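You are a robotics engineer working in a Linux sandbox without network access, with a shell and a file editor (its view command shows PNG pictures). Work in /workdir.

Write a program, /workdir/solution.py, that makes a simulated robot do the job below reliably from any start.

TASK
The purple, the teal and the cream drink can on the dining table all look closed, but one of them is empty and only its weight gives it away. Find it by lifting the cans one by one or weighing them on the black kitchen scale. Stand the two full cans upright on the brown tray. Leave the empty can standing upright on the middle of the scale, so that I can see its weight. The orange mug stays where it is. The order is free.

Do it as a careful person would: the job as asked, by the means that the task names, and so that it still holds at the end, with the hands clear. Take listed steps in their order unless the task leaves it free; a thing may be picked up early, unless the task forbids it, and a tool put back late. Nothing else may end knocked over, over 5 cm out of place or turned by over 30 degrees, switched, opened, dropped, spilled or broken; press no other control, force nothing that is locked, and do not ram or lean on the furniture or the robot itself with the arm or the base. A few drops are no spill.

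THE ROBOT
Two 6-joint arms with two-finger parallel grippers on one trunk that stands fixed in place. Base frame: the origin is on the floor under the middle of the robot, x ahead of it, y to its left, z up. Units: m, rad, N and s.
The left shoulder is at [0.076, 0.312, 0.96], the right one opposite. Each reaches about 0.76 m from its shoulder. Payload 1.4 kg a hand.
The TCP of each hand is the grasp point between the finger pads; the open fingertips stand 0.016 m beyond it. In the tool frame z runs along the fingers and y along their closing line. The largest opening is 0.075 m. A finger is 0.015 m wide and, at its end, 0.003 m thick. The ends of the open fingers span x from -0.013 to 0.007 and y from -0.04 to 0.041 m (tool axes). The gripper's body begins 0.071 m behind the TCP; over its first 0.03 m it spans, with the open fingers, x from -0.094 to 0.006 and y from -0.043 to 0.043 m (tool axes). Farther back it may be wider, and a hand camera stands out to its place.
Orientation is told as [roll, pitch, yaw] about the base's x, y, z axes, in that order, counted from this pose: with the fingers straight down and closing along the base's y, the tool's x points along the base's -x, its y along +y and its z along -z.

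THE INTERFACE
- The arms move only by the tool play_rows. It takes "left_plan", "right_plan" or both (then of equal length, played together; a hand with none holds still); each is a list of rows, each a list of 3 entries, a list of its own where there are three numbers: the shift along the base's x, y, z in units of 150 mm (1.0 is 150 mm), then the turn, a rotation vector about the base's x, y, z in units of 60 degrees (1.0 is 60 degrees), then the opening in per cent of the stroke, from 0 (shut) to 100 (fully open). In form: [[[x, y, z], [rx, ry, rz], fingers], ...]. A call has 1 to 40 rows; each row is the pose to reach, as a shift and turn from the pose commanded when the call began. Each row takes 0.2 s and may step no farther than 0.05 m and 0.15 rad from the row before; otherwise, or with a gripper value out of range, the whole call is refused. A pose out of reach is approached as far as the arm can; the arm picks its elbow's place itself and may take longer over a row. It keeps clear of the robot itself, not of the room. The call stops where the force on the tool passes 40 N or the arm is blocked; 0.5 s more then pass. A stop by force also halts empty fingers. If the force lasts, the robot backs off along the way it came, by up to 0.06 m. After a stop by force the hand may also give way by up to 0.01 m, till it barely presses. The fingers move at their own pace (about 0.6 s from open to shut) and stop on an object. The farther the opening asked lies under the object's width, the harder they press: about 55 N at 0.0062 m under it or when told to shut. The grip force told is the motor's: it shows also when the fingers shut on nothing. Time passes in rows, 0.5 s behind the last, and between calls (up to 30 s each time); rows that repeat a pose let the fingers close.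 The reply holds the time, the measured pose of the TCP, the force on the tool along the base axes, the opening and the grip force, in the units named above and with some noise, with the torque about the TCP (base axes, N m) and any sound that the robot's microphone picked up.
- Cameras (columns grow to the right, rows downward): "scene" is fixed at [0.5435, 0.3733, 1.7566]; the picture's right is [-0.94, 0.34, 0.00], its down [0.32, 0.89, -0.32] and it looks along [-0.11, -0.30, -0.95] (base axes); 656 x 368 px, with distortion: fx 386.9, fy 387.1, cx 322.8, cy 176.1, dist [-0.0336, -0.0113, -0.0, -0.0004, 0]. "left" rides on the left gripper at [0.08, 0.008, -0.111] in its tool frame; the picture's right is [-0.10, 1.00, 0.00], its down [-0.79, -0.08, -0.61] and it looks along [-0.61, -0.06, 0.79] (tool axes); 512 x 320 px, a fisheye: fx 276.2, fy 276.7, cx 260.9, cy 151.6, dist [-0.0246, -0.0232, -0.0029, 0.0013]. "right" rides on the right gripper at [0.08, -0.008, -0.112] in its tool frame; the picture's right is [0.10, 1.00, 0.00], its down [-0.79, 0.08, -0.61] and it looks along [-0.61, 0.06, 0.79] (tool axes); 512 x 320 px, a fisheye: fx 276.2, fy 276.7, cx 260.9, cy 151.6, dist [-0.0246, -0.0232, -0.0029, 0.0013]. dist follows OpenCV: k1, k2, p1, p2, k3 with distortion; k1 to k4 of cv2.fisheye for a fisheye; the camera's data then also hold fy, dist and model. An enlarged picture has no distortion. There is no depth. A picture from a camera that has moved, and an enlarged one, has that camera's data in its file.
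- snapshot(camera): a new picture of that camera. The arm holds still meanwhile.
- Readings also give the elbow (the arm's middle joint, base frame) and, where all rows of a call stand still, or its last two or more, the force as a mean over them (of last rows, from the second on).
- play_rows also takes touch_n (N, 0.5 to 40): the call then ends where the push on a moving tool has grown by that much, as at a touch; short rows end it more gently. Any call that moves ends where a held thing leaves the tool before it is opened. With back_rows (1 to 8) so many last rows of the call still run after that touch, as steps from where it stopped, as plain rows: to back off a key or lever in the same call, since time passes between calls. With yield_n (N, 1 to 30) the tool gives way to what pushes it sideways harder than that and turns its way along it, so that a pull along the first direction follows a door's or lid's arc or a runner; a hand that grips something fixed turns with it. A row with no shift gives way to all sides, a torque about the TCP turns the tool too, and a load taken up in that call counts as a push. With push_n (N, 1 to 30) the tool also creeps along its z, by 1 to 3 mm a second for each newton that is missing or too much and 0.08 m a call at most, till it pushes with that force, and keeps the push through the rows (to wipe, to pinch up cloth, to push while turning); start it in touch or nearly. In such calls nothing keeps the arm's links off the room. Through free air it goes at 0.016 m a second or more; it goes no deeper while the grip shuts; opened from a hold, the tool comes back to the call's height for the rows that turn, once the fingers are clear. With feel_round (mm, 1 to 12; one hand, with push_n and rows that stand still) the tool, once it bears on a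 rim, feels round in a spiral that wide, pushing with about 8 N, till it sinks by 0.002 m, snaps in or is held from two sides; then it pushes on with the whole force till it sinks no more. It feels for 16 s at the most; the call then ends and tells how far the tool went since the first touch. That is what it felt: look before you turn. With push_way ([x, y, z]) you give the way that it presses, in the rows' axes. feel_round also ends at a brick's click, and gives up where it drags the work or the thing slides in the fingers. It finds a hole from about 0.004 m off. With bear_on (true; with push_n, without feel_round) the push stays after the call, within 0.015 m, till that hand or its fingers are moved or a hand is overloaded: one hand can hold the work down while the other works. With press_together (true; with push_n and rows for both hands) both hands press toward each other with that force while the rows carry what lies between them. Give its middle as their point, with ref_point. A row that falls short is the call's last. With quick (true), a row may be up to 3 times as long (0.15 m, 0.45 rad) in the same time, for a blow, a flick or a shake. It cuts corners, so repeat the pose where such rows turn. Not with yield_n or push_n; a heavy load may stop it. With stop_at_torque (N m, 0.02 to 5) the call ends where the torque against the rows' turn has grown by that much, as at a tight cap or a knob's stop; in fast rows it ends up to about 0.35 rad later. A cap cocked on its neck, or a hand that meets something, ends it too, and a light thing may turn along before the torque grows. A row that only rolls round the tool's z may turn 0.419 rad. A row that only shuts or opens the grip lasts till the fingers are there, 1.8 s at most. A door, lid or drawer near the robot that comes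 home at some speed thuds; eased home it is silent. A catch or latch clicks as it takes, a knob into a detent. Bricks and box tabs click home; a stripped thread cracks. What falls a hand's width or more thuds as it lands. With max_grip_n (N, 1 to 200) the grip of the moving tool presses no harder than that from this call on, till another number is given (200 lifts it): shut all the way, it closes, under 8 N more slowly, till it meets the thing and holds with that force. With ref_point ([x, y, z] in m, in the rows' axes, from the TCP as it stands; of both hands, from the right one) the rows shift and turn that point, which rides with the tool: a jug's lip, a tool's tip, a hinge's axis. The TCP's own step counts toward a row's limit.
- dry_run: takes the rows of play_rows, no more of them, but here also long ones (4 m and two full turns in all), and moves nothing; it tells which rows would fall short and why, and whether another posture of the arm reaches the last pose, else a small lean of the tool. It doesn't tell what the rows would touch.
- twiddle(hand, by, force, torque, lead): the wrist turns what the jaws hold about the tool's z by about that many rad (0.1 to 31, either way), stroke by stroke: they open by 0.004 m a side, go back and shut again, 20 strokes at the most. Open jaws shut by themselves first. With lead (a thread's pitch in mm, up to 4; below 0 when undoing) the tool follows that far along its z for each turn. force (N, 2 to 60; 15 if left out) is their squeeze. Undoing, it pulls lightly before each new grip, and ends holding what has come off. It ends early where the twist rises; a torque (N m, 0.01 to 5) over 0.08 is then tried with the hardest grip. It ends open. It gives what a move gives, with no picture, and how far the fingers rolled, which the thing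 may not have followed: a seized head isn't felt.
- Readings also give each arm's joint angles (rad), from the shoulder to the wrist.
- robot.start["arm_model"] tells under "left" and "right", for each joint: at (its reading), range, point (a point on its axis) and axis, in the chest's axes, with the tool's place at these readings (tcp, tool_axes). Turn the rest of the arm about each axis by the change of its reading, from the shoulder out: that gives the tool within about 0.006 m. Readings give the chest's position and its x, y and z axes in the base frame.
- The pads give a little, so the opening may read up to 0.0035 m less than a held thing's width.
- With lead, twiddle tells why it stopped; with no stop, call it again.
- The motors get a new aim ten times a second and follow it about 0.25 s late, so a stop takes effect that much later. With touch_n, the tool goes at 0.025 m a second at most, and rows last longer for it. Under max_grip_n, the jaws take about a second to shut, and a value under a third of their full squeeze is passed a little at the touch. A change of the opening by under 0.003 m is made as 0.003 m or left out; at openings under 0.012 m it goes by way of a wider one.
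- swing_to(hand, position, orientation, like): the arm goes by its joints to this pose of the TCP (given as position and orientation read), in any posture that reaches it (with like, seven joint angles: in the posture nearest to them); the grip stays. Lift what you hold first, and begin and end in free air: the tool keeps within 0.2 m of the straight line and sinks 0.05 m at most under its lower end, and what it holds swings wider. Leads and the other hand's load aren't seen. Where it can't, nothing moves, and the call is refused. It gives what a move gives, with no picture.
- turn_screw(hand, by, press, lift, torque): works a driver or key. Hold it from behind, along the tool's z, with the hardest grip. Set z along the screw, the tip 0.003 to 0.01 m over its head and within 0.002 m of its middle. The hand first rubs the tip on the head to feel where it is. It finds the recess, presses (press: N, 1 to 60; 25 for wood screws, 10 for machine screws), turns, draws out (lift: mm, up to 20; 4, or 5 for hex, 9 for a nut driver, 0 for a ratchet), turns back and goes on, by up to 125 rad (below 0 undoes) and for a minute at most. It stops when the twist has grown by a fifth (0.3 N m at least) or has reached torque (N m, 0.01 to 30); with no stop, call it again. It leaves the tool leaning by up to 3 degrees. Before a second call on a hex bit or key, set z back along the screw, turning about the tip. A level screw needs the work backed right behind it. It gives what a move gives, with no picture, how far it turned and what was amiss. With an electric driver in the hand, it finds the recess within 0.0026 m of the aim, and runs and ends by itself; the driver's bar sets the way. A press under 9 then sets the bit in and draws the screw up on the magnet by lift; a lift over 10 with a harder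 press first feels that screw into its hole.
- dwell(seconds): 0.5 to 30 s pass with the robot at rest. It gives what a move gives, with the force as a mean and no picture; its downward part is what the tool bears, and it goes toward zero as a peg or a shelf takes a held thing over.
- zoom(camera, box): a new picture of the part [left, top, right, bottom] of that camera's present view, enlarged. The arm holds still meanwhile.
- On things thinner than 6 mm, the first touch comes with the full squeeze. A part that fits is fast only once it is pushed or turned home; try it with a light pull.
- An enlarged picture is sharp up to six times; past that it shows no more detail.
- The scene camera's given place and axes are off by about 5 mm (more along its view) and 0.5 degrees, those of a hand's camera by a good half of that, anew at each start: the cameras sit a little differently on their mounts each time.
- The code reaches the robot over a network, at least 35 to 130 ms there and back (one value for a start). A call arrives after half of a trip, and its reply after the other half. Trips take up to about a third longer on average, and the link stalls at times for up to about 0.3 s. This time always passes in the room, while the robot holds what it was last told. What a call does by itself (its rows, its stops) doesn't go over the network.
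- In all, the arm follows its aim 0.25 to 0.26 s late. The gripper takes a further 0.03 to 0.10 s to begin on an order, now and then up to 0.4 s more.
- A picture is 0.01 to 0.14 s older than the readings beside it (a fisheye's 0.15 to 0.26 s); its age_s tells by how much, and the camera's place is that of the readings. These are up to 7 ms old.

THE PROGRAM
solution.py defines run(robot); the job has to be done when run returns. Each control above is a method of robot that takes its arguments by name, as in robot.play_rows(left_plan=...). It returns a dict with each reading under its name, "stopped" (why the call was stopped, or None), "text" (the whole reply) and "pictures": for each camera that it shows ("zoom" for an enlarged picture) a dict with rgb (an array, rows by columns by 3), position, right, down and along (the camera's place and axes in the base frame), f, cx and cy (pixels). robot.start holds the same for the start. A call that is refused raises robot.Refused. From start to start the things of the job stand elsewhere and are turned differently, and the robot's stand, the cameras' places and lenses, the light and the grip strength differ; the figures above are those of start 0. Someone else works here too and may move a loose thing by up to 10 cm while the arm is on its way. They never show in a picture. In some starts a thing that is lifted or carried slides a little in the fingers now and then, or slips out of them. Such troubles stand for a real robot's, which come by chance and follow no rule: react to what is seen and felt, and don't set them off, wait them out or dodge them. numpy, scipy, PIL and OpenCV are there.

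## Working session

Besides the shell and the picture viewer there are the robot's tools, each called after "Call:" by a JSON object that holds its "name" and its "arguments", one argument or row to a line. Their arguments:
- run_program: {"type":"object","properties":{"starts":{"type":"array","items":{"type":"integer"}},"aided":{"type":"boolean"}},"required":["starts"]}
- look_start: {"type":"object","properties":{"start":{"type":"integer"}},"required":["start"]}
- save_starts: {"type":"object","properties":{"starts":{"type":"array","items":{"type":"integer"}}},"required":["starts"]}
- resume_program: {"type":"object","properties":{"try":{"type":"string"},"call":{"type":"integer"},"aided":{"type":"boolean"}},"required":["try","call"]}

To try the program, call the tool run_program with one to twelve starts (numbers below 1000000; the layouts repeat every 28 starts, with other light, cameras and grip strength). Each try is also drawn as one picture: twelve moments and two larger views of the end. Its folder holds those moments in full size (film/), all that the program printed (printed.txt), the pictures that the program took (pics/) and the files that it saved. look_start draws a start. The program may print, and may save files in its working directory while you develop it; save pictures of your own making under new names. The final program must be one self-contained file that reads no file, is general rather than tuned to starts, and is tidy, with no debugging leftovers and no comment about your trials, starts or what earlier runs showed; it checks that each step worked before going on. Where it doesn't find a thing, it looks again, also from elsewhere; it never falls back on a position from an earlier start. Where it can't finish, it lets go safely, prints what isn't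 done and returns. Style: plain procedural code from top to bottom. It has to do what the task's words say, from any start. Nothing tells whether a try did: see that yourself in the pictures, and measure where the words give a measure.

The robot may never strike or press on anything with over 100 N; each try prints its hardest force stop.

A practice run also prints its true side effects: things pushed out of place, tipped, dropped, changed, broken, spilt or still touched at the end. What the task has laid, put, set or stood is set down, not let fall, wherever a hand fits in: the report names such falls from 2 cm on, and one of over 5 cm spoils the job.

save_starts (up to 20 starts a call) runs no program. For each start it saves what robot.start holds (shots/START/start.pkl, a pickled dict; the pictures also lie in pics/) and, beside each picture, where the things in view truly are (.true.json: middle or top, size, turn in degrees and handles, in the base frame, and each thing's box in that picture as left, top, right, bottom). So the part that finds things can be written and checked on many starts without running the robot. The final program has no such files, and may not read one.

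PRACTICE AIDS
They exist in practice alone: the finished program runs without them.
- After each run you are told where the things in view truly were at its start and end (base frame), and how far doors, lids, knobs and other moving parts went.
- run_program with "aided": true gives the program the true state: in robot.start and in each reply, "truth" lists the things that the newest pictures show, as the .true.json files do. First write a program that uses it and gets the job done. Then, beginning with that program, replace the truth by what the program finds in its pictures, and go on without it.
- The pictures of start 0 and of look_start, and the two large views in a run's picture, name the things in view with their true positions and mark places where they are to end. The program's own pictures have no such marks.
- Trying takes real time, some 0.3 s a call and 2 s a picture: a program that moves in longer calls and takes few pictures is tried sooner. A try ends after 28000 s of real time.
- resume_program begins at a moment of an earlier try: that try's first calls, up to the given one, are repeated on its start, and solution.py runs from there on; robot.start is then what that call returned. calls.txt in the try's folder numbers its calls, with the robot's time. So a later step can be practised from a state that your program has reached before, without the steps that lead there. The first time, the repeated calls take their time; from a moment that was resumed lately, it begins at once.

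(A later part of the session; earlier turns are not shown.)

```bash
cd /workdir && wc -l main.py && sed -n 1,420p main.py
```

```text
1308 main.py
"""Find the empty drink can, stand it on the scale, and stand the two full cans on the tray."""
import itertools
from types import SimpleNamespace as Record

import cv2
import numpy as np
from scipy.spatial import ConvexHull
from scipy.spatial.transform import Rotation

UP = np.array([0., 0., 1.])

# Sizes of the things (m)
TABLE = .747
CAN_R, CAN_H, BODY_H, LABEL_HALF, LID_R, MUG_R = .033, .122, .105, .0445, .0273, .037
TRAY_HALF, TRAY_RIM, TRAY_FLOOR, TRAY_WALL = np.array([.12, .07]), .022, .008, .008
SCALE_HALF, SCALE_TOP = np.array([.11, .085]), .018
DISPLAY_HALF, DISPLAY_AT, PAN_AT = np.array([.013, .03]), .086, -.018
BUTTON_R, BUTTON_BESIDE = .009, .055

# The arms (m, rad)
SIDE = {'left': 1, 'right': -1}
UPPER_ARM, FOREARM, FOREARM_BEND, WRIST_LINK = .264, .2522, .24, .074
WRIST, STROKE = np.array([-.044, 0, -.166]), .075
TRUNK_FRONT, TRUNK_TOP = .15, .93
STIFFNESS = np.array([80, 80, 80, 10, 10, 10])
STICTION = np.radians([.15, .55, .45, .35, .25, .15])
ERROR_SPREAD = np.r_[np.radians([.6, 1.2, .8, 1.5, 1.3, 2.5]), .011, .011, .008]
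LOOK_NOISE = np.array([.002, .002, .002, .008, .008, .008])
HAND_BALLS = np.array([  # x, y, z in tool axes, and radius
    [-.003, .040, .008, .009], [-.010, .048, -.022, .014], [-.020, .052, -.058, .020],
    [-.003, -.040, .008, .009], [-.010, -.048, -.022, .014], [-.020, -.052, -.058, .020],
    [-.020, 0, -.090, .030], [-.044, 0, -.130, .035], [-.044, 0, -.190, .045],
    [.040, 0, -.115, .012], [.087, 0, -.120, .018]])

# Handling (m, rad, N)
GRIP_HEIGHT, LYING_GRIP, GRIP_SHORT, OVERSHOOT = .09, .075, .003, .004
SOFT_TOUCH, LIGHT_GRIP, FIRM_GRIP = 7, 13, 25
PINCH = .0045  # held this little under the can's width, the fingers don't snap at its top if it slips
LOW_CARRY, RIM_CARRY, HIGH_CARRY = TABLE + .028, TABLE + .042, TABLE + CAN_H + .07
TURN_HEIGHT, CLEAR_HEIGHT = TABLE + .125, TABLE + .24
WORK_MIDDLE, WORK_HALF = np.array([.56, .02, TABLE]), np.array([.34, .38])
TILTS = np.radians(np.arange(25, 76, 5))
SWERVES = np.radians(np.arange(-60, 61, 10))
LEAST_LEEWAY, AMPLE_LEEWAY = .010, .030
HEAVY = 1.8
MOST_ROUNDS, MOST_SETBACKS = 20, 6


# ---------------------------------------------------------------- geometry

def turn(vector):
    return Rotation.from_rotvec(vector).as_matrix()


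def turn_between(new, old):
    return Rotation.from_matrix(new @ np.linalg.inv(old)).as_rotvec()


def level(angle):
    return np.stack([np.cos(angle), np.sin(angle), np.zeros_like(angle)], -1)


def apart(a, b):
    return np.linalg.norm((np.asarray(a) - b)[..., :2], axis=-1)


def at_height(point, height):
    return np.array([point[0], point[1], height])


def hand_axes(yaw, tilt):
    """Tool axes, as columns, of a hand that faces yaw and is tilted forward from straight down."""
    yaw, tilt = np.broadcast_arrays(np.asarray(yaw, float), np.asarray(tilt, float))
    sin, cos = np.sin(tilt)[..., None], np.cos(tilt)[..., None]
    return np.stack([-cos * level(yaw) - sin * UP, level(yaw + np.pi / 2), sin * level(yaw) - cos * UP], -1)


def box_axes(box):
    return level(np.array([box.yaw, box.yaw + np.pi / 2]))


def inset(box, points):
    """How far the points lie inside the outline of the tray or the scale."""
    return (box.half - np.abs((points - box.centre) @ box_axes(box).T)).min(-1)


def arc_outline(centre, radius, angles):
    """Outlines are rows of a point and the line's direction there."""
    return np.hstack([centre + radius * level(angles), level(angles + np.pi / 2)])


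def ring_outline(centre, radius, count=120):
    return arc_outline(centre, radius, np.linspace(0, 2 * np.pi, count, endpoint=False))


def box_sides(centre, yaw, half, corner=.014, step=.005):
    axes, sides = level(np.array([yaw, yaw + np.pi / 2])), []
    for k, side in itertools.product((0, 1), (-1, 1)):
        points = centre + np.arange(corner - half[k], half[k] - corner + 1e-6, step)[:, None] * axes[k]
        sides.append(np.hstack([points + side * half[1 - k] * axes[1 - k], 0 * points + axes[k]]))
    return sides


def box_outline(centre, yaw, half, corner=.014, step=.005):
    return np.vstack(box_sides(centre, yaw, half, corner, step))


def top_outline(foot):
    return np.vstack([ring_outline(foot + CAN_H * UP, LID_R, 82), ring_outline(foot + BODY_H * UP, CAN_R, 82)])


def can_outline(foot, eye):
    """The rim, the rings and the two flanks of a standing can, as they show from the eye. From above, no flanks."""
    top = foot + CAN_H * UP
    bearing = np.arctan2(*(eye - top)[1::-1])
    graze = np.arccos(CAN_R / max(apart(eye, top), CAN_R))
    if apart(eye, top) < .2 * (eye - top)[2]:
        return top_outline(foot)
    parts = [ring_outline(top, LID_R, 40)]
    for depth, radius, count in ((.0085, .0297, 10), (.017, CAN_R, 20), (.106, CAN_R, 14)):
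        parts.append(arc_outline(top - depth * UP, radius, bearing + np.linspace(-.85, .85, count) * graze))
    depth = np.r_[np.linspace(.006, .015, 4), np.linspace(.018, .105, 36)][:, None]
    slope = .42 * (depth < .017)
    for out in level(bearing + np.array([-graze, graze])):
        parts.append(np.hstack([top + (CAN_R - (.017 - depth) * slope) * out - depth * UP, UP - slope * out]))
    return np.vstack(parts)


def rim_outline(box):
    return box_outline(box.centre, box.yaw, box.half - .002)


def outline_of(feet, boxes):
    """The outline of standing cans and of boxes, as a function of the place that they are seen from."""
    return lambda eye: np.vstack([can_outline(foot, eye) for foot in feet] + [rim_outline(box) for box in boxes])


def lying_outline(centre, axis, eye):
    """The flanks of a lying can and the two ends of its label, as they show from the eye."""
    side = np.cross(axis, eye - centre)
    side /= np.linalg.norm(side)
    front, angle = np.cross(side, axis), np.linspace(-1.1, 1.1, 18)[:, None]
    ring = CAN_R * (np.cos(angle) * front + np.sin(angle) * side)
    flank = np.linspace(-LABEL_HALF, LABEL_HALF, 36)[:, None] * axis
    parts = []
    for sign in (-1, 1):
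        parts.append(np.hstack([centre + sign * CAN_R * side + flank, axis + 0 * flank]))
        parts.append(np.hstack([centre + sign * LABEL_HALF * axis + ring, np.cross(axis, ring) / CAN_R]))
    return np.vstack(parts)


# ---------------------------------------------------------------- pictures

def project(camera, points):
    offset = np.asarray(points, float) - camera['position']
    x, y, z = offset @ camera['right'], offset @ camera['down'], offset @ camera['along']
    k = camera.get('dist')
    if camera.get('model') == 'fisheye':
        radius = np.maximum(np.hypot(x, y), 1e-9)
        angle = np.minimum(np.arctan2(radius, z), 1.4)
        gain = angle * np.polyval([k[3], k[2], k[1], k[0], 1], angle ** 2) / radius
    else:
        gain = 1 / np.maximum(z, 1e-3)
        if k is not None:
            gain = gain * np.polyval([k[4], k[1], k[0], 1], np.minimum((x * x + y * y) * gain ** 2, 1.6))
    return np.stack([camera['cx'] + camera['f'] * x * gain,
                     camera['cy'] + camera.get('fy', camera['f']) * y * gain], -1)


def in_view(camera, pixels):
    return ((pixels > 2) & (pixels < np.array(camera['rgb'].shape[1::-1]) - 3)).all(-1)


def camera_axes(camera):
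    return np.stack([camera['right'], camera['down'], camera['along']], -1)


def displaced(camera, motion, pivot):
    """The camera after a shift (motion[:3]) and a turn about the pivot (motion[3:])."""
    rotation = turn(motion[3:6])
    right, down, along = (rotation @ camera_axes(camera)).T
    position = pivot + rotation @ (camera['position'] - pivot) + motion[:3]
    return dict(camera, position=position, right=right, down=down, along=along)


def sample(image, pixels):
    grid = np.asarray(pixels, np.float32).reshape(-1, pixels.shape[-2], 2)
    return cv2.remap(image, grid, None, cv2.INTER_LINEAR).reshape(pixels.shape[:-1] + image.shape[2:])


def edges_of(rgb):
    """Per pixel: the squared colour gradient, and its direction as a vector of twice the angle."""
    lab = cv2.cvtColor(rgb.astype(np.float32) / 255, cv2.COLOR_RGB2Lab) * np.float32([1, 2, 2])
    lab = cv2.GaussianBlur(lab, (0, 0), .8)
    gx, gy = cv2.Sobel(lab, -1, 1, 0) / 8, cv2.Sobel(lab, -1, 0, 1) / 8
    xx, yy, xy = (gx * gx).sum(-1), (gy * gy).sum(-1), (gx * gy).sum(-1)
    return np.dstack([xx + yy, xx - yy, 2 * xy])


def directions(edges, faint=4):
    return edges[..., 1:] / (edges[..., :1] + faint)


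def doubled(normals):
    return np.stack([normals[:, 0] ** 2 - normals[:, 1] ** 2, 2 * normals[:, 0] * normals[:, 1]], -1)


def trace(camera, outline):
    """Pixels and normals of an outline in the picture."""
    pixels = project(camera, outline[:, :3])
    along = project(camera, outline[:, :3] + 1e-4 * outline[:, 3:]) - pixels
    along /= np.maximum(np.linalg.norm(along, axis=-1, keepdims=True), 1e-12)
    return pixels, along[:, ::-1] * [-1, 1]


def support(camera, edges, outline):
    """The share of an outline that edges in the picture bear out."""
    pixels, normals = trace(camera, outline)
    total = (directions(sample(edges, pixels)) * doubled(normals)).sum()
    return total / max(in_view(camera, pixels).sum(), .5 * len(pixels))


def snap_to_edges(edges, curve, values, spread, reaches):
    """Adjust the values until curve(values) lies on edges, searching so many pixels to each side."""
    values = np.array(values, float)
    for reach in reaches:
        pixels, normals = curve(values)
        offsets = np.arange(-reach, reach + .01, .5)
        found = sample(edges, pixels[:, None] + offsets[None, :, None] * normals[:, None])
        across = np.maximum((found[..., 1:] * doubled(normals)[:, None]).sum(-1), 0)
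        peak = (across >= np.roll(across, 1, 1)) & (across > np.roll(across, -1, 1))
        merit = peak * across / (found[..., 0] + 4) * (1 + np.log1p(across / 9) / 4) * np.exp(-(offsets / reach) ** 2)
        row, best = np.arange(len(pixels)), merit[:, 1:-1].argmax(1) + 1
        before, on, after = (np.sqrt(across[row, best + k]) for k in (-1, 0, 1))
        gaps = offsets[best] + np.clip((after - before) / np.maximum(2 * on - before - after, 1e-6), -1, 1) / 4
        slopes = np.stack([((curve(values + 1e-3 * nudge)[0] - pixels) * normals).sum(-1) / 1e-3
                           for nudge in np.diag(spread)], -1)
        step = np.zeros(len(values))
        for _ in range(4):
            weight = merit[row, best] / (1 + ((gaps - slopes @ step) / (reach / 4 + .2)) ** 2) / 4
            step = np.linalg.solve(slopes.T @ (weight[:, None] * slopes) + np.eye(len(values)),
                                   slopes.T @ (weight * gaps) - values / spread)
        values += step * spread
    return values


def top_view(camera, centre, half, pixel, yaw=0.):
    """A level patch of the room, redrawn as from straight above, and the place of each pixel."""
    ahead, left = np.meshgrid(np.arange(-half[0], half[0], pixel), np.arange(-half[1], half[1], pixel))
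    places = centre + ahead[..., None] * level(yaw) + left[..., None] * level(yaw + np.pi / 2)
    pixels = project(camera, places).astype(np.float32)
    return cv2.remap(camera['rgb'], pixels, None, cv2.INTER_CUBIC, borderMode=cv2.BORDER_REPLICATE), places


def match(field, outline, pixel):
    """For each pixel of a top view, how well a level outline fits when centred there."""
    radius = int(np.abs(outline[:, :2]).max() / pixel) + 2
    stencil = np.zeros((2 * radius + 1, 2 * radius + 1, 2), np.float32)
    column, row = np.round(outline[:, :2].T / pixel).astype(int) + radius
    np.add.at(stencil, (row, column), -doubled(outline[:, 3:]) / len(outline))
    return sum(cv2.filter2D(field[..., k], -1, stencil[..., k], borderType=cv2.BORDER_CONSTANT) for k in (0, 1))


def search_cans(camera, centre, half):
    """Standing cans within a level patch, best first, as (support, foot)."""
    view, places = top_view(camera, centre + CAN_H * UP, np.add(half, CAN_R), .0015)
    fit = match(directions(edges_of(view)), ring_outline(0 * UP, LID_R - .0005), .0015)
    edges = edges_of(camera['rgb'])
    peaks = (fit == cv2.dilate(fit, np.ones((5, 5)))) & (fit > .3) & (np.abs(places - centre)[..., :2] < half).all(-1)

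    def outline(foot):
        return can_outline(foot, camera['position'])

    def refined(foot):
        shift = snap_to_edges(edges, lambda shift: trace(camera, outline(foot + np.r_[shift, 0])),
                              [0, 0], np.array([.003, .003]), (3, 2, 2))
        return foot + np.r_[shift, 0]

    def best_apart(feet, distance):
        kept = []
        rated = [(support(camera, edges, outline(foot)), foot) for foot in feet]
        for score, foot in sorted(rated, key=lambda item: -item[0]):
            if all(apart(foot, other) > distance for _, other in kept):
                kept.append((score, foot))
        return kept

    return best_apart([refined(foot) for _, foot in best_apart(places[peaks] - CAN_H * UP, .003)[:30]], 1.8 * CAN_R)


def is_mug(camera, foot):
    """Whether the round thing there has the mug's wide rim rather than a can's lid."""
    field = directions(edges_of(top_view(camera, foot + CAN_H * UP, (.055, .055), .001)[0]), faint=40)
    rim, lid = (match(field, ring_outline(0 * UP, radius), .001).max() for radius in (MUG_R, LID_R - .0005))
    return rim > lid + .1


def search_boxes(camera, centre, half, box_half):
    """Rectangles of that size, plain inside, within a level patch, best first."""
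    view, places = top_view(camera, centre, np.add(half, box_half[0]), .002)
    field = directions(edges_of(view))
    clutter = np.maximum(cv2.blur(np.linalg.norm(field, axis=-1), (60, 60)) - .5, 0)
    field = cv2.GaussianBlur(field, (0, 0), 1.)
    yaws = np.radians(np.arange(0, 180, 3))
    fits = np.dstack([match(field, box_outline(0 * UP, yaw, box_half - .002, step=.002), .002) for yaw in yaws])
    fit = fits.max(-1) - 2 * clutter
    peaks = (fit == cv2.dilate(fit, np.ones((21, 21)))) & (fit > .5)
    boxes = [Record(score=score, centre=place, yaw=yaw, half=box_half)
             for score, place, yaw in zip(fit[peaks], places[peaks], yaws[fits[peaks].argmax(-1)])]
    return sorted(boxes, key=lambda box: -box.score)[:4]


def snap_box(camera, edges, box):
    """The box, shifted and turned a little so that its rim lies on edges."""
    def moved(change):
        return Record(centre=box.centre + np.r_[change[:2], 0], yaw=box.yaw + change[2], half=box.half)

    return moved(snap_to_edges(edges, lambda change: trace(camera, rim_outline(moved(change))),
                               [0, 0, 0], np.array([.004, .004, .05]), (6, 4, 3, 2)))


def as_tray(camera, guess):
    """The tray, if a close picture shows all four sides of its rim there; else None."""
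    edges = edges_of(camera['rgb'])
    tray = snap_box(camera, edges, guess)
    weakest_side = min(support(camera, edges, side) for side in box_sides(tray.centre, tray.yaw, tray.half - .002))
    return tray if weakest_side > .4 else None


def as_scale(camera, guess):
    """The scale, its first axis toward the display, if a close picture shows display and button there; else None."""
    box = snap_box(camera, edges_of(camera['rgb']), guess)
    frame = box_outline(0 * UP, 0., DISPLAY_HALF, corner=.002, step=.001)
    panel = np.vstack([frame, ring_outline(np.array([0, BUTTON_BESIDE, 0]), BUTTON_R, len(frame))])
    fits = []
    for yaw in (box.yaw, box.yaw + np.pi):
        view, places = top_view(camera, box.centre + DISPLAY_AT * level(yaw), (.022, .072), .0007, yaw)
        fit = match(cv2.GaussianBlur(directions(edges_of(view)), (0, 0), 1.), panel, .0007)
        fit *= apart(places, places.mean((0, 1))) < .009
        fits.append((fit.max(), yaw, places.reshape(-1, 3)[fit.argmax()] - DISPLAY_AT * level(yaw)))
    best, yaw, centre = max(fits, key=lambda item: item[0])
    return Record(centre=centre, yaw=yaw, half=box.half) if best > .33 else None


def changed_places(camera, earlier):
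    """Places just above the table where two scene pictures differ over about a can's area, most marked first."""
    change = np.minimum(cv2.absdiff(camera['rgb'], earlier['rgb']).max(-1) / np.float32(50), 1)
    view, places = top_view(dict(camera, rgb=change), WORK_MIDDLE + CAN_R * UP, WORK_HALF, .004)
    view = cv2.GaussianBlur(view, (0, 0), 6)
    while view.max() > .3:
        place = places.reshape(-1, 3)[view.argmax()]
        view[apart(places, place) < .05] = 0
        yield place


def search_lying_can(camera, place):
    """The lying can that fits a close picture best near that place: support, middle and axis."""
    edges, eye = edges_of(camera['rgb']), camera['position']

    def curve(values):
        return trace(camera, lying_outline(place + np.r_[values[:2], 0], level(values[2]), eye))

    field = cv2.GaussianBlur(directions(edges), (0, 0), 1.2)
    shifts = np.array(list(itertools.product(*2 * [np.arange(-.042, .043, .003)], [0])))
    pixel_shifts = project(camera, place + shifts) - project(camera, place)
    fits = []
    for angle in np.radians(np.arange(0, 180, 5)):
        pixels, normals = curve(np.r_[0, 0, angle])
        fit = (sample(field, pixels + pixel_shifts[:, None]) * doubled(normals)).sum((1, 2))
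        fits.append((fit.max(), np.r_[shifts[fit.argmax(), :2], angle]))
    start = max(fits, key=lambda item: item[0])[1]
    x, y, angle = start + snap_to_edges(edges, lambda change: curve(start + change), np.zeros(3),
                                        np.array([.004, .004, .06]), (4, 3, 2))
    centre, axis = place + [x, y, 0], level(angle)
    return support(camera, edges, lying_outline(centre, axis, eye)), centre, axis


def align_view(camera, edges, pivot, outline_from):
    """The motion of a hand camera about the pivot under which an outline fits its picture, and how well."""
    outline = outline_from(camera['position'])
    middle = outline[:, :3].mean(0)
    view = (middle - camera['position']) / np.linalg.norm(middle - camera['position'])
    side = np.cross(view, UP) / np.linalg.norm(view[:2])
    field = cv2.GaussianBlur(directions(edges), (0, 0), .8)
    shifts = np.array(list(itertools.product(np.arange(-56., 57, 2), repeat=2)))
    guesses, results = [], []
    for nearer, roll, dip in itertools.product(np.arange(-.024, .025, .008), (-.07, 0, .07), (-.06, 0, .06)):
        guess = displaced(camera, np.r_[nearer * view, roll * view + dip * side], middle)
        pixels, normals = trace(guess, outline)
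        fit = (sample(field, pixels + shifts[:, None]) * doubled(normals)).sum((1, 2))
        guesses.append((fit.max(), guess, shifts[fit.argmax()]))
    for _, guess, shift in sorted(guesses, key=lambda item: -item[0])[:6]:
        axes, eye = camera_axes(guess)[:, :2], guess['position']
        swung = [project(displaced(guess, np.r_[0, 0, 0, 1e-3 * axis], eye), middle) for axis in axes.T]
        angles = np.linalg.solve((swung - project(guess, middle)).T / 1e-3, shift)
        rotation = turn_between(turn(axes @ angles) @ camera_axes(guess), camera_axes(camera))
        motion = np.r_[eye - pivot - turn(rotation) @ (camera['position'] - pivot), rotation]
        results.append(refine_view(camera, edges, pivot, outline_from, motion, (5, 4, 3, 2, 2)))
    return max(results, key=lambda item: item[1])


def refine_view(camera, edges, pivot, outline_from, motion, reaches):
    """The same, starting from a motion that is nearly right."""
    def seen(motion):
        moved = displaced(camera, motion, pivot)
        return moved, outline_from(moved['position'])

    motion = snap_to_edges(edges, lambda motion: trace(*seen(motion)), motion, np.repeat([.015, .07], 3), reaches)
    moved, outline = seen(motion)
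    return motion, support(moved, edges, outline)


# ---------------------------------------------------------------- the arms

def arm_base(hand):
    return np.array([.06, .3 * SIDE[hand], .96])


def bearing_of(hand, points):
    offset = points - arm_base(hand)
    return np.arctan2(offset[..., 1], offset[..., 0])
```

View /workdir/pics/ends.png

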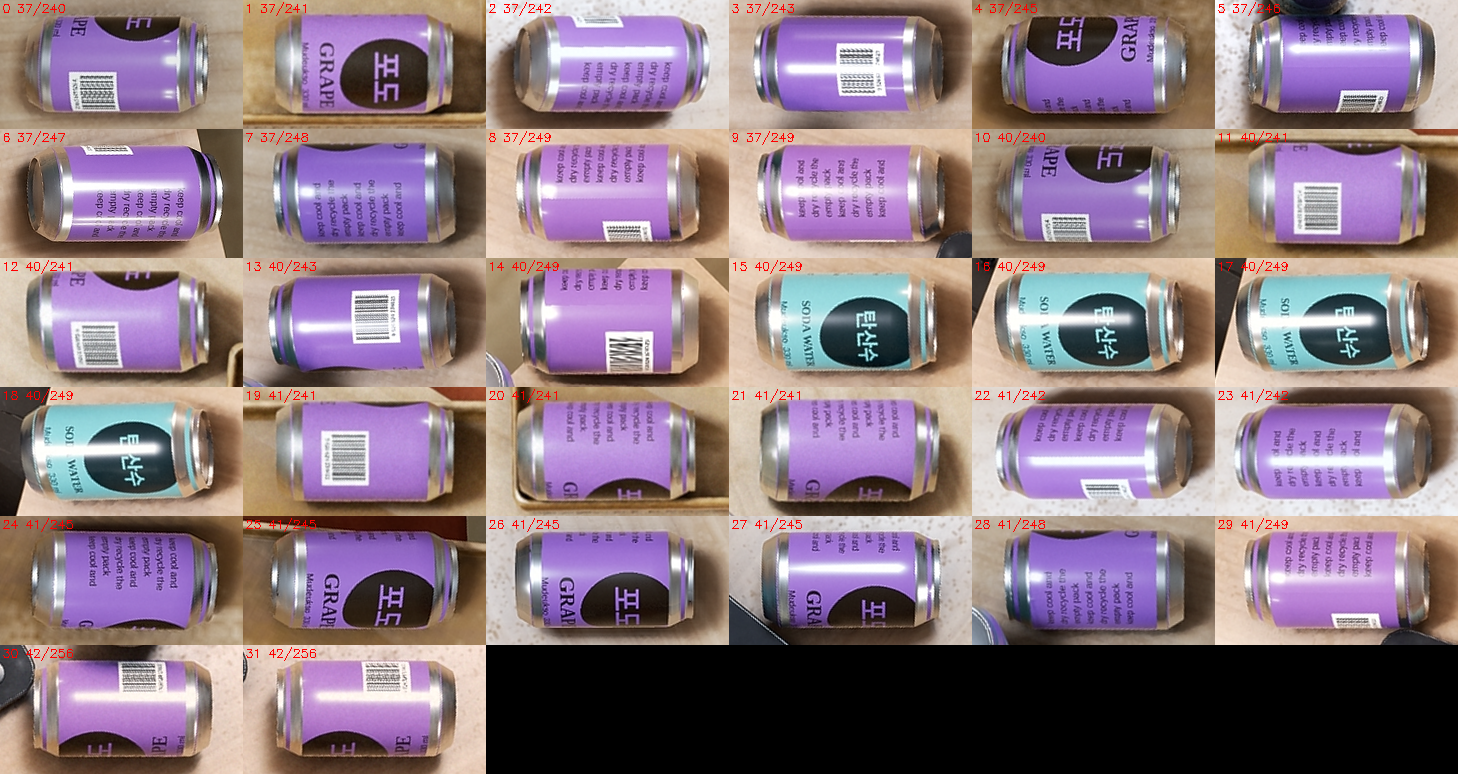

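```bash
cd /workdir && sed -n 420,870p main.py
```

```text
    return np.arctan2(offset[..., 1], offset[..., 0])


def posture(hand, position, axes):
    """For hand poses: how small joint turns move the hand, and how far (m) the arm is from its limits."""
    wrist, fingers = position + axes @ WRIST, axes[..., 2]
    bearing = bearing_of(hand, wrist)
    out, side = level(bearing), level(bearing + np.pi / 2)
    pitch = np.arctan2((fingers * out).sum(-1), -fingers[..., 2])
    link = np.sin(pitch)[..., None] * out - np.cos(pitch)[..., None] * UP
    shoulder, knuckle = arm_base(hand) + .02 * out, wrist - WRIST_LINK * link
    ahead, above = ((knuckle - shoulder) * out).sum(-1), (knuckle - shoulder)[..., 2]
    span = np.hypot(ahead, above)
    opening = np.arccos(np.clip((UPPER_ARM ** 2 + span ** 2 - FOREARM ** 2) / (2 * UPPER_ARM * span), -1, 1))
    lean = np.arctan2(ahead, above) - opening
    elbow = shoulder + UPPER_ARM * (np.sin(lean)[..., None] * out + np.cos(lean)[..., None] * UP)
    rise = np.arctan2((knuckle - elbow)[..., 2], ((knuckle - elbow) * out).sum(-1))
    bend = np.pi / 2 - pitch + rise - FOREARM_BEND
    roll = np.arccos(np.clip((np.cross(side, link) * axes[..., 0]).sum(-1), -1, 1))
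    leeway = np.min([UPPER_ARM + FOREARM - span, span - .10, apart(wrist, arm_base(hand)) - .10,
                     .2 * (lean + 1.3), .2 * (1.536 - np.abs(bend)), .2 * (.9 - np.abs((fingers * side).sum(-1))),
                     .2 * (2.06 - roll)], 0)
    joints = [(arm_base(hand), UP + 0 * out), (shoulder, side), (elbow, side), (knuckle, side),
              (wrist, np.cross(side, link)), (wrist, fingers)]
    effects = [np.concatenate([np.cross(axis, position - point), axis], -1) for point, axis in joints]
    return np.stack(effects, -1), leeway


def read_pose(reading, hand):
    axes = Rotation.from_euler('xyz', reading[hand + '_orientation']).as_matrix() @ hand_axes(0, 0)
    return np.array(reading[hand + '_position']), axes


def error_map(job, hand, position, axes):
    """How joint offsets and a shift of the base displace the hand from the pose that the motors read."""
    effect = posture(hand, position, axes)[0]
    effect[..., :3, :] -= posture(hand, *read_pose(job.robot.start, hand))[0][:3]
    return np.concatenate([effect, np.broadcast_to(np.eye(6, 3), effect.shape[:-1] + (3,))], -1)


def misplacement(job, hand, position, axes):
    return error_map(job, hand, position, axes) @ job.arms[hand].errors


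def calibrate(arm):
    """Estimate the arm's errors from all that its camera has measured so far."""
    effects = np.vstack([effect / LOOK_NOISE[:, None] * ERROR_SPREAD for effect, _ in arm.looks])
    measured = np.concatenate([motion / LOOK_NOISE for _, motion in arm.looks])
    arm.errors = ERROR_SPREAD * np.linalg.solve(effects.T @ effects + np.eye(len(ERROR_SPREAD)), effects.T @ measured)


def true_pose(job, hand):
    position, axes = read_pose(job.reading, hand)
    error = misplacement(job, hand, position, axes)
    return position + error[:3], turn(error[3:]) @ axes


def play(job, hand, steps, **options):
    """Play rows of shift and turn (m, rad). A stop is a setback."""
    arm = job.arms[hand]
    rows = [[list(step[:3] / .15), list(step[3:] / (np.pi / 3)), arm.opening] for step in steps]
    job.reading = job.robot.play_rows(**{hand + '_plan': rows}, **options)
    stop = job.reading['stopped'] or ''
    if arm.grip and has_lost_can(job, hand):
        arm.grip.can.foot = at_height(true_pose(job, hand)[0], TABLE)
        arm.grip, arm.load = None, 0.
        raise RuntimeError('the can slipped out of the fingers')
    if stop:
        raise RuntimeError(f'the {hand} arm {stop}')


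def lead(arm, effects, steps, load):
    """What to add to each step so that the soft, sticking joints really make it, while the load changes."""
    changes = np.diff(steps, axis=0, prepend=steps[:1])
    lags = []
    for effect, change, weight in zip(effects, changes, np.linspace(arm.load, load, len(steps))):
        arm.heading = np.clip(arm.heading + np.linalg.pinv(effect) @ change / .003, -1, 1)
        lags.append(effect @ (STICTION * arm.heading + effect[2] * weight / STIFFNESS))
    arm.load = load
    return np.array(lags) - lags[0]


def move(job, hand, poses, pace=.03, load=None, **options):
    """Take the hand through the given true poses, by so much a row. With load, that is what it bears at the end."""
    arm = job.arms[hand]
    origin, origin_axes = read_pose(job.reading, hand)
    steps = [np.zeros(6)]
    for position, axes in poses:
        error = misplacement(job, hand, position, axes)
        error = misplacement(job, hand, position - error[:3], turn(-error[3:]) @ axes)
        goal = np.r_[position - error[:3] - origin, turn_between(turn(-error[3:]) @ axes, origin_axes)]
        change = goal - steps[-1]
        count = int(max(np.linalg.norm(change[:3]) / pace, np.linalg.norm(change[3:]) / .1)) + 1
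        steps += list(np.linspace(steps[-1], goal, (count if load is None else max(count, 5)) + 1)[1:])
    steps = np.array(steps[:41])
    effects = posture(hand, origin + steps[:, :3], turn(steps[:, 3:]) @ origin_axes)[0]
    play(job, hand, (steps + lead(arm, effects, steps, arm.load if load is None else load))[1:], **options)


def settle(job, hand, position, axes, pace=.02):
    """Move to a pose, and make up for what is left undone."""
    for _ in range(3):
        move(job, hand, [(position, axes)], pace)
        job.note('carried', hand, true_pose(job, hand)[0] - position)
        if np.linalg.norm(true_pose(job, hand)[0] - position) < .004:
            break


def creep(job, hand, position, axes):
    """Move slowly near the cans, and stop at a push that the joints' friction can't account for."""
    effect = posture(hand, position, axes)[0]
    friction = np.linalg.norm(np.abs(np.linalg.pinv(effect.T)[:3]) @ (STICTION * STIFFNESS))
    move(job, hand, [(position, axes)], .005, touch_n=float(np.clip(2.2 * friction, 15, 40)))


def set_fingers(job, hand, opening, squeeze=FIRM_GRIP):
    job.arms[hand].opening, job.arms[hand].squeeze = opening, squeeze
    play(job, hand, [np.zeros(6)] * 4, max_grip_n=squeeze)


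def is_gripping(job, hand):
    width, force = job.reading[hand + '_grip_width'], job.reading[hand + '_gripper_force']
    return width > 1.4 * LID_R and force > job.arms[hand].squeeze / 4


def has_lost_can(job, hand):
    """Fingers that go slack at a can's width may still have it between them, so those are read a second time."""
    if 'left the tool' in (job.reading['stopped'] or ''):
        return True
    if not is_gripping(job, hand) and job.reading[hand + '_grip_width'] > 1.9 * CAN_R:
        job.reading = job.robot.dwell(seconds=1.5)
    return not is_gripping(job, hand)


def drawn_in(hand, bearing):
    return at_height(arm_base(hand) + .29 * level(bearing), TABLE + .28), hand_axes(bearing, .35)


def swing(job, hand, bearing):
    """Draw the empty hand in, high over the table, and swing it to that bearing."""
    job.arms[hand].parked = False
    start = bearing_of(hand, true_pose(job, hand)[0])
    move(job, hand, [drawn_in(hand, start)])
    move(job, hand, [drawn_in(hand, b) for b in np.linspace(start, bearing, int(abs(bearing - start) / .28) + 2)[1:]])


def park(job, hand):
    """Put the arm out to its side, where it hides nothing from the scene camera."""
    if not job.arms[hand].parked:
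        swing(job, hand, .95 * SIDE[hand])
        job.arms[hand].parked = True


# ---------------------------------------------------------------- looking

def zoom_on(job, centre, half, pixel):
    """An enlarged scene picture of a box-shaped piece of the room, with pixels of about that size (m)."""
    scene = job.robot.start['pictures']['scene']
    pixels = project(scene, centre + np.array(list(itertools.product((-1, 1), repeat=3))) * half)
    size = np.array(scene['rgb'].shape[1::-1])
    low = np.clip(pixels.min(0), 0, size - 40)
    high = np.clip(pixels.max(0), low + 40, size)
    camera = job.robot.zoom(camera='scene', box=[int(v) for v in (*low, *high)])['pictures']['zoom']
    gain = min(1., np.linalg.norm(centre - camera['position']) / camera['f'] / pixel)
    return dict(camera, rgb=cv2.resize(camera['rgb'], None, fx=gain, fy=gain, interpolation=cv2.INTER_AREA),
                f=camera['f'] * gain, cx=(camera['cx'] + .5) * gain - .5, cy=(camera['cy'] + .5) * gain - .5)


def floor_at(job, point):
    if job.tray and inset(job.tray, point) > 0:
        return TABLE + TRAY_FLOOR
    return TABLE + SCALE_TOP if job.scale and inset(job.scale, point) > 0 else TABLE


def on_floor(job, camera, foot):
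    """Slide a can that was seen at a guessed height along its line of sight, onto what it stands on."""
    sight = foot + CAN_H * UP - camera['position']
    return foot + sight * (floor_at(job, foot) - foot[2]) / sight[2]


def find_box(job, camera, is_close, old, half, height, confirm):
    """The scale or the tray, if the picture shows it for the first time or at a new place; else None."""
    patch = (at_height(WORK_MIDDLE, height), WORK_HALF) if old is None else (old.centre, (.11, .11))
    stays = 0 if old is None else support(camera, edges_of(camera['rgb']), rim_outline(old))
    for guess in search_boxes(camera, *patch, half):
        job.note('box', guess, stays)
        if guess.score < stays + .15 or (old and apart(guess.centre, old.centre) < .01):
            break
        box = confirm(camera if is_close else zoom_on(job, guess.centre, [.13, .13, 0], .0008), guess)
        job.note('confirm', box)
        if box:
            return box
    return None


def find_scale_and_tray(job, camera, is_close=False):
    """Note where the picture shows the scale and the tray. Tells whether one was found at a new place."""
    scale = find_box(job, camera, is_close, job.scale, SCALE_HALF, TABLE + SCALE_TOP, as_scale)
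    tray = find_box(job, camera, is_close, job.tray, TRAY_HALF, TABLE + TRAY_RIM, as_tray)
    job.scale, job.tray = scale or job.scale, tray or job.tray
    return bool(scale or tray)


def check_can(job, foot):
    """The foot of a can that stands about there, from a close scene picture; None if there is none."""
    camera = zoom_on(job, foot + CAN_H / 2 * UP, [.07, .07, .06], .0013)
    for score, found in search_cans(camera, foot, (.025, .025))[:1]:
        score = (score + support(camera, edges_of(camera['rgb']), top_outline(found))) / 2
        job.note('can', 0, score, foot)
        if score > .6 and not is_mug(camera, found):
            return found
    return None


def likely_cans(job, camera, least):
    found = search_cans(camera, WORK_MIDDLE, WORK_HALF)[:6]
    return [on_floor(job, camera, foot) for score, foot in found if score > least]


def add_cans(job, feet, guesses, sure=False):
    """Add further standing cans to the list of feet: those guesses that are sure or that a closer look bears out."""
    for guess in guesses:
        if len(feet) < len(job.cans) and all(apart(guess, other) > 1.6 * CAN_R for other in feet):
            foot = check_can(job, at_height(guess, floor_at(job, guess)))
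            if foot is not None or sure:
                feet.append(guess if foot is None else foot)


def hand_picture(job, hand):
    """A picture from the hand, with the camera put where it is believed to be truly."""
    camera = job.robot.snapshot(camera=hand)['pictures'][hand]
    position, axes = read_pose(job.reading, hand)
    return displaced(camera, misplacement(job, hand, position, axes), position)


def overlook(job, hand, bearing, feet):
    """A picture of the table from the raised hand, lined up with the things already found."""
    swing(job, hand, bearing)
    move(job, hand, [(drawn_in(hand, bearing)[0], hand_axes(bearing, 0))])
    camera, pivot = hand_picture(job, hand), true_pose(job, hand)[0]
    park(job, hand)
    boxes = [box for box in (job.tray, job.scale) if box]
    if feet or boxes:
        motion, _ = align_view(camera, edges_of(camera['rgb']), pivot, outline_of(feet, boxes))
        camera = displaced(camera, motion, pivot)
    return camera


def views(job, feet):
    """The whole scene picture. Then, for looking again, closer ones of parts of it, and some from the hands."""
    yield job.robot.snapshot(camera='scene')['pictures']['scene'], False
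    for signs in itertools.product((-1, 1), repeat=2):
        yield zoom_on(job, WORK_MIDDLE + np.r_[.4 * WORK_HALF * signs, .06], np.r_[.6 * WORK_HALF, .06], .0013), False
    for inward, hand in itertools.product((.3, 0), SIDE):
        yield overlook(job, hand, bearing_of(hand, WORK_MIDDLE) - inward * SIDE[hand], feet), True


def survey(job):
    """With the arms parked, find the scale, the tray and the standing cans. Gives the feet of these."""
    feet = []
    for k, (camera, from_hand) in enumerate(views(job, feet)):
        if k == 0:
            scene = camera
        if k == 0 or not (job.tray and job.scale):
            find_scale_and_tray(job, camera, from_hand)
        add_cans(job, feet, [can.foot for can in job.cans if k == 0 and can.foot is not None])
        add_cans(job, feet, likely_cans(job, camera, .65 if from_hand else .35), sure=from_hand)
        if job.tray and job.scale and len(feet) == len(job.cans):
            job.all_standing = scene
            break
    if not (job.tray and job.scale):
        raise RuntimeError('the scale and the tray were not both found')
    job.table_points += feet
    for box, signs in itertools.product((job.tray, job.scale), itertools.product((-1, 1), repeat=2)):
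        job.table_points.append(box.centre + (box.half - .03) * signs @ box_axes(box))
    return feet


def find_fallen_cans(job, feet):
    """Look for lying cans where the scene has changed. Adds the places under them to the feet, and gives their axes."""
    axes = []
    if len(feet) < len(job.cans) and job.cans[0].foot is not None:
        scene = job.robot.snapshot(camera='scene')['pictures']['scene']
        for place in itertools.islice(changed_places(scene, job.all_standing), 12):
            score, centre, axis = search_lying_can(zoom_on(job, place, [.12, .12, 0], .0012), place)
            job.note('lying', score, place, centre, axis)
            if score > .62 and all(apart(centre, foot) > 1.8 * CAN_R for foot in feet):
                feet.append(at_height(centre, floor_at(job, centre)))
                axes.append(axis)
            if len(feet) == len(job.cans):
                break
    return axes


def is_lying(can):
    return can.axis[2] < .7


def tell_cans_apart(job, feet):
    """Give each can the place nearest to where it last was. A can that has toppled has its top away from there."""
    axes = len(feet) * [UP] + find_fallen_cans(job, feet)
    if len(feet) < len(job.cans):
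        raise RuntimeError(f'only {len(feet)} of the cans were found')
    if job.cans[0].foot is None:
        order = np.argsort([-foot[1] for foot in feet])
    else:
        gaps = np.sqrt([apart(feet, can.foot) for can in job.cans])
        order = min(itertools.permutations(range(len(feet))), key=lambda order: np.trace(gaps[:, order]))
    for can, k in zip(job.cans, order):
        can.doubted = can.doubted and apart(feet[k], can.foot) < .01
        top = UP if axes[k] is UP else can.axis if is_lying(can) else feet[k] - can.foot
        can.foot, can.axis = feet[k], axes[k] if axes[k] @ top > 0 else -axes[k]


def glance(job, carried):
    """While a can is carried: whether the scale, the tray or another can is seen to have been moved."""
    camera = job.robot.snapshot(camera='scene')['pictures']['scene']
    changed = find_scale_and_tray(job, camera)
    edges = edges_of(camera['rgb'])
    for can in job.cans:
        if can is not carried and support(camera, edges, can_outline(can.foot, camera['position'])) < .4:
            feet = other_feet(job, can)
            add_cans(job, feet, likely_cans(job, camera, .55))
            if len(feet) == len(job.cans) and .01 < apart(feet[-1], can.foot) < .12:
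                can.foot, changed = feet[-1], True
    return changed


def sight_can(job, hand, can):
    """Measure a standing can with the hand camera, which also calibrates the arm. Gives the can's foot."""
    arm = job.arms[hand]
    camera = hand_picture(job, hand)
    edges, pivot = edges_of(camera['rgb']), true_pose(job, hand)[0]
    motion, score = align_view(camera, edges, pivot, outline_of([can.foot], []))
    job.note('sight', hand, score, motion)
    unsure = score < .65 or np.linalg.norm(motion[:3]) > .015
    if score < .5 or (unsure and not can.doubted and check_can(job, can.foot) is None):
        can.doubted = True
        raise RuntimeError('the can is not where it was seen')
    everything = outline_of([other.foot for other in job.cans], [job.tray, job.scale])
    motion, _ = refine_view(camera, edges, pivot, everything, motion, (12, 10, 8, 6, 5, 4, 3, 2))
    close, score = refine_view(camera, edges, pivot, outline_of([can.foot], []), motion, (3, 2, 2))
    grip = can.foot + GRIP_HEIGHT * UP
    in_hand = true_pose(job, hand)[1].T @ turn(-close[3:]) @ (grip - pivot - close[:3])
    effect = error_map(job, hand, *read_pose(job.reading, hand))
    arm.looks.append((effect, effect @ arm.errors + motion))
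    calibrate(arm)
    position, axes = true_pose(job, hand)
    job.note('sighted', hand, score, motion, close, position + axes @ in_hand - grip, arm.errors)
    return position + axes @ in_hand - GRIP_HEIGHT * UP


def sight_fallen_can(job, hand, can):
    """Measure a lying can with the hand camera. Gives the point at which to grip it."""
    camera, pivot = hand_picture(job, hand), true_pose(job, hand)[0]
    motion, score = align_view(camera, edges_of(camera['rgb']), pivot,
                               lambda eye: lying_outline(can.foot + CAN_R * UP, can.axis, eye))
    job.note('sight', hand, score, motion)
    if score < .5:
        raise RuntimeError('the fallen can is not where it was seen')
    return pivot + turn(-motion[3:]) @ (lying_grip(can) - pivot - motion[:3])


def label_views(job, hand, grip, slides):
    """The contrast on the near side of the held can, unrolled, if it has slid down by each of these lengths."""
    camera = hand_picture(job, hand)
    position, axes = true_pose(job, hand)
    foot, up = position + axes @ grip.foot, axes @ grip.up
    side = np.cross(up, camera['position'] - foot)
    side /= np.linalg.norm(side)
    angle, height = np.linspace(-.8, .8, 45)[:, None], np.arange(.02, CAN_H, .001)[:, None, None]
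    radius = CAN_R - .42 * np.maximum(height - BODY_H, 0)
    surface = foot + height * up + radius * (np.cos(angle) * np.cross(side, up) + np.sin(angle) * side)
    pixels = project(camera, surface - np.reshape(slides, (-1, 1, 1, 1)) * up)
    shade = sample(cv2.GaussianBlur(np.sqrt(camera['rgb'].max(-1), dtype=np.float32), (0, 0), 1.2), pixels)
    shade[~in_view(camera, pixels)] = np.nan
    views = np.nan_to_num(np.tanh(2 * np.stack(np.gradient(shade, axis=(1, 2)), -1))).reshape(len(slides), -1)
    return views / np.maximum(np.linalg.norm(views, axis=1, keepdims=True), 1e-6)


def follow_slide(job, hand, grip):
    """Measure how far the can has slid in the fingers since the last look, and allow for it."""
    slides = np.arange(-.003, .028, .001)
    views = label_views(job, hand, grip, slides)
    likeness = views @ grip.label
    job.note('slide', slides[likeness.argmax()], likeness.max())
    if likeness.max() < .18:
        return 0.
    grip.foot = grip.foot - slides[likeness.argmax()] * grip.up
    grip.label = views[likeness.argmax()]
    return slides[likeness.argmax()]


def read_display(job):
    """How many digits the scale shows before its unit, or None if that can't be made out."""
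    scale = job.scale
    centre = scale.centre + DISPLAY_AT * level(scale.yaw)
    camera = zoom_on(job, centre, [.045, .045, 0], .0004)
    view, places = top_view(camera, centre, DISPLAY_HALF + .01, .0005, scale.yaw)
    frame = box_outline(0 * UP, 0., DISPLAY_HALF, corner=.002, step=.0005)
    fit = match(cv2.GaussianBlur(directions(edges_of(view)), (0, 0), 1.5), frame, .0005)
    view, _ = top_view(camera, places.reshape(-1, 3)[fit.argmax()], DISPLAY_HALF - .0015, .0003, scale.yaw)
    grey = cv2.GaussianBlur(cv2.cvtColor(view, cv2.COLOR_RGB2GRAY), (0, 0), 1.).astype(np.float32)
    ink = cv2.morphologyEx(grey, cv2.MORPH_BLACKHAT, np.ones((15, 15)))
    _, _, blots, _ = cv2.connectedComponentsWithStats(np.uint8(ink > .5 * np.percentile(ink, 97)))
    glyphs = (blots[1:, cv2.CC_STAT_WIDTH] > .007 / .0003).sum()
    job.note('reading', view, ink, fit.max(), glyphs)
    return glyphs - 1 if fit.max() > .4 and 2 <= glyphs <= 4 else None


# ---------------------------------------------------------------- planning

def can_gap(points, feet):
    """The least distance from points to the cans with those feet."""
    gaps = [np.full(points.shape[:-1], 1.)]
    for foot in feet:
        beside, above = apart(points, foot) - CAN_R, points[..., 2] - foot[2] - CAN_H
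        gaps.append(np.hypot(np.maximum(beside, 0), np.maximum(above, 0)) + np.minimum(np.maximum(beside, above), 0))
    return np.min(gaps, 0)


def other_feet(job, can):
    """The other cans as obstacles. A lying one counts as a row of standing ones, sunk down to its height."""
    feet = []
    for other in job.cans:
        if other is not can and is_lying(other):
            feet += [other.foot + along * other.axis - (CAN_H - 2 * CAN_R) * UP for along in (-.04, 0, .04)]
        elif other is not can:
            feet.append(other.foot)
    return feet


def leeway(job, hand, position, axes, others):
    """For hand poses: the least of the arm's room to its limits and the hand's to cans, table and trunk."""
    position = position + 0 * axes[..., 0]
    axes = axes + 0 * position[..., None]
    error = misplacement(job, hand, position, axes)
    reach = posture(hand, position - error[..., :3], axes - np.cross(error[..., 3:, None], axes, axis=-2))[1]
    balls = position[..., None, :] + HAND_BALLS[:, :3] @ np.swapaxes(axes, -1, -2)
    floor = TABLE + TRAY_RIM * (np.maximum(inset(job.tray, balls), inset(job.scale, balls)) > -.03)
    trunk = np.maximum(balls[..., 0] - TRUNK_FRONT, balls[..., 2] - TRUNK_TOP)
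    room = np.min([can_gap(balls, others), balls[..., 2] - floor, trunk], 0) - HAND_BALLS[:, 3]
    return np.minimum(reach, room.min(-1)) - .004


def way_in(grip, axes):
    """The hand's places on its way to a grip: high above, two for looking, and the grip itself."""
    fingers = axes[..., 2]
    far = grip - .09 * fingers + .015 * UP
    high = far + np.maximum(CLEAR_HEIGHT - far[..., 2:], 0) * UP
    return [high, far, grip - .055 * fingers, grip + 0 * fingers]
```

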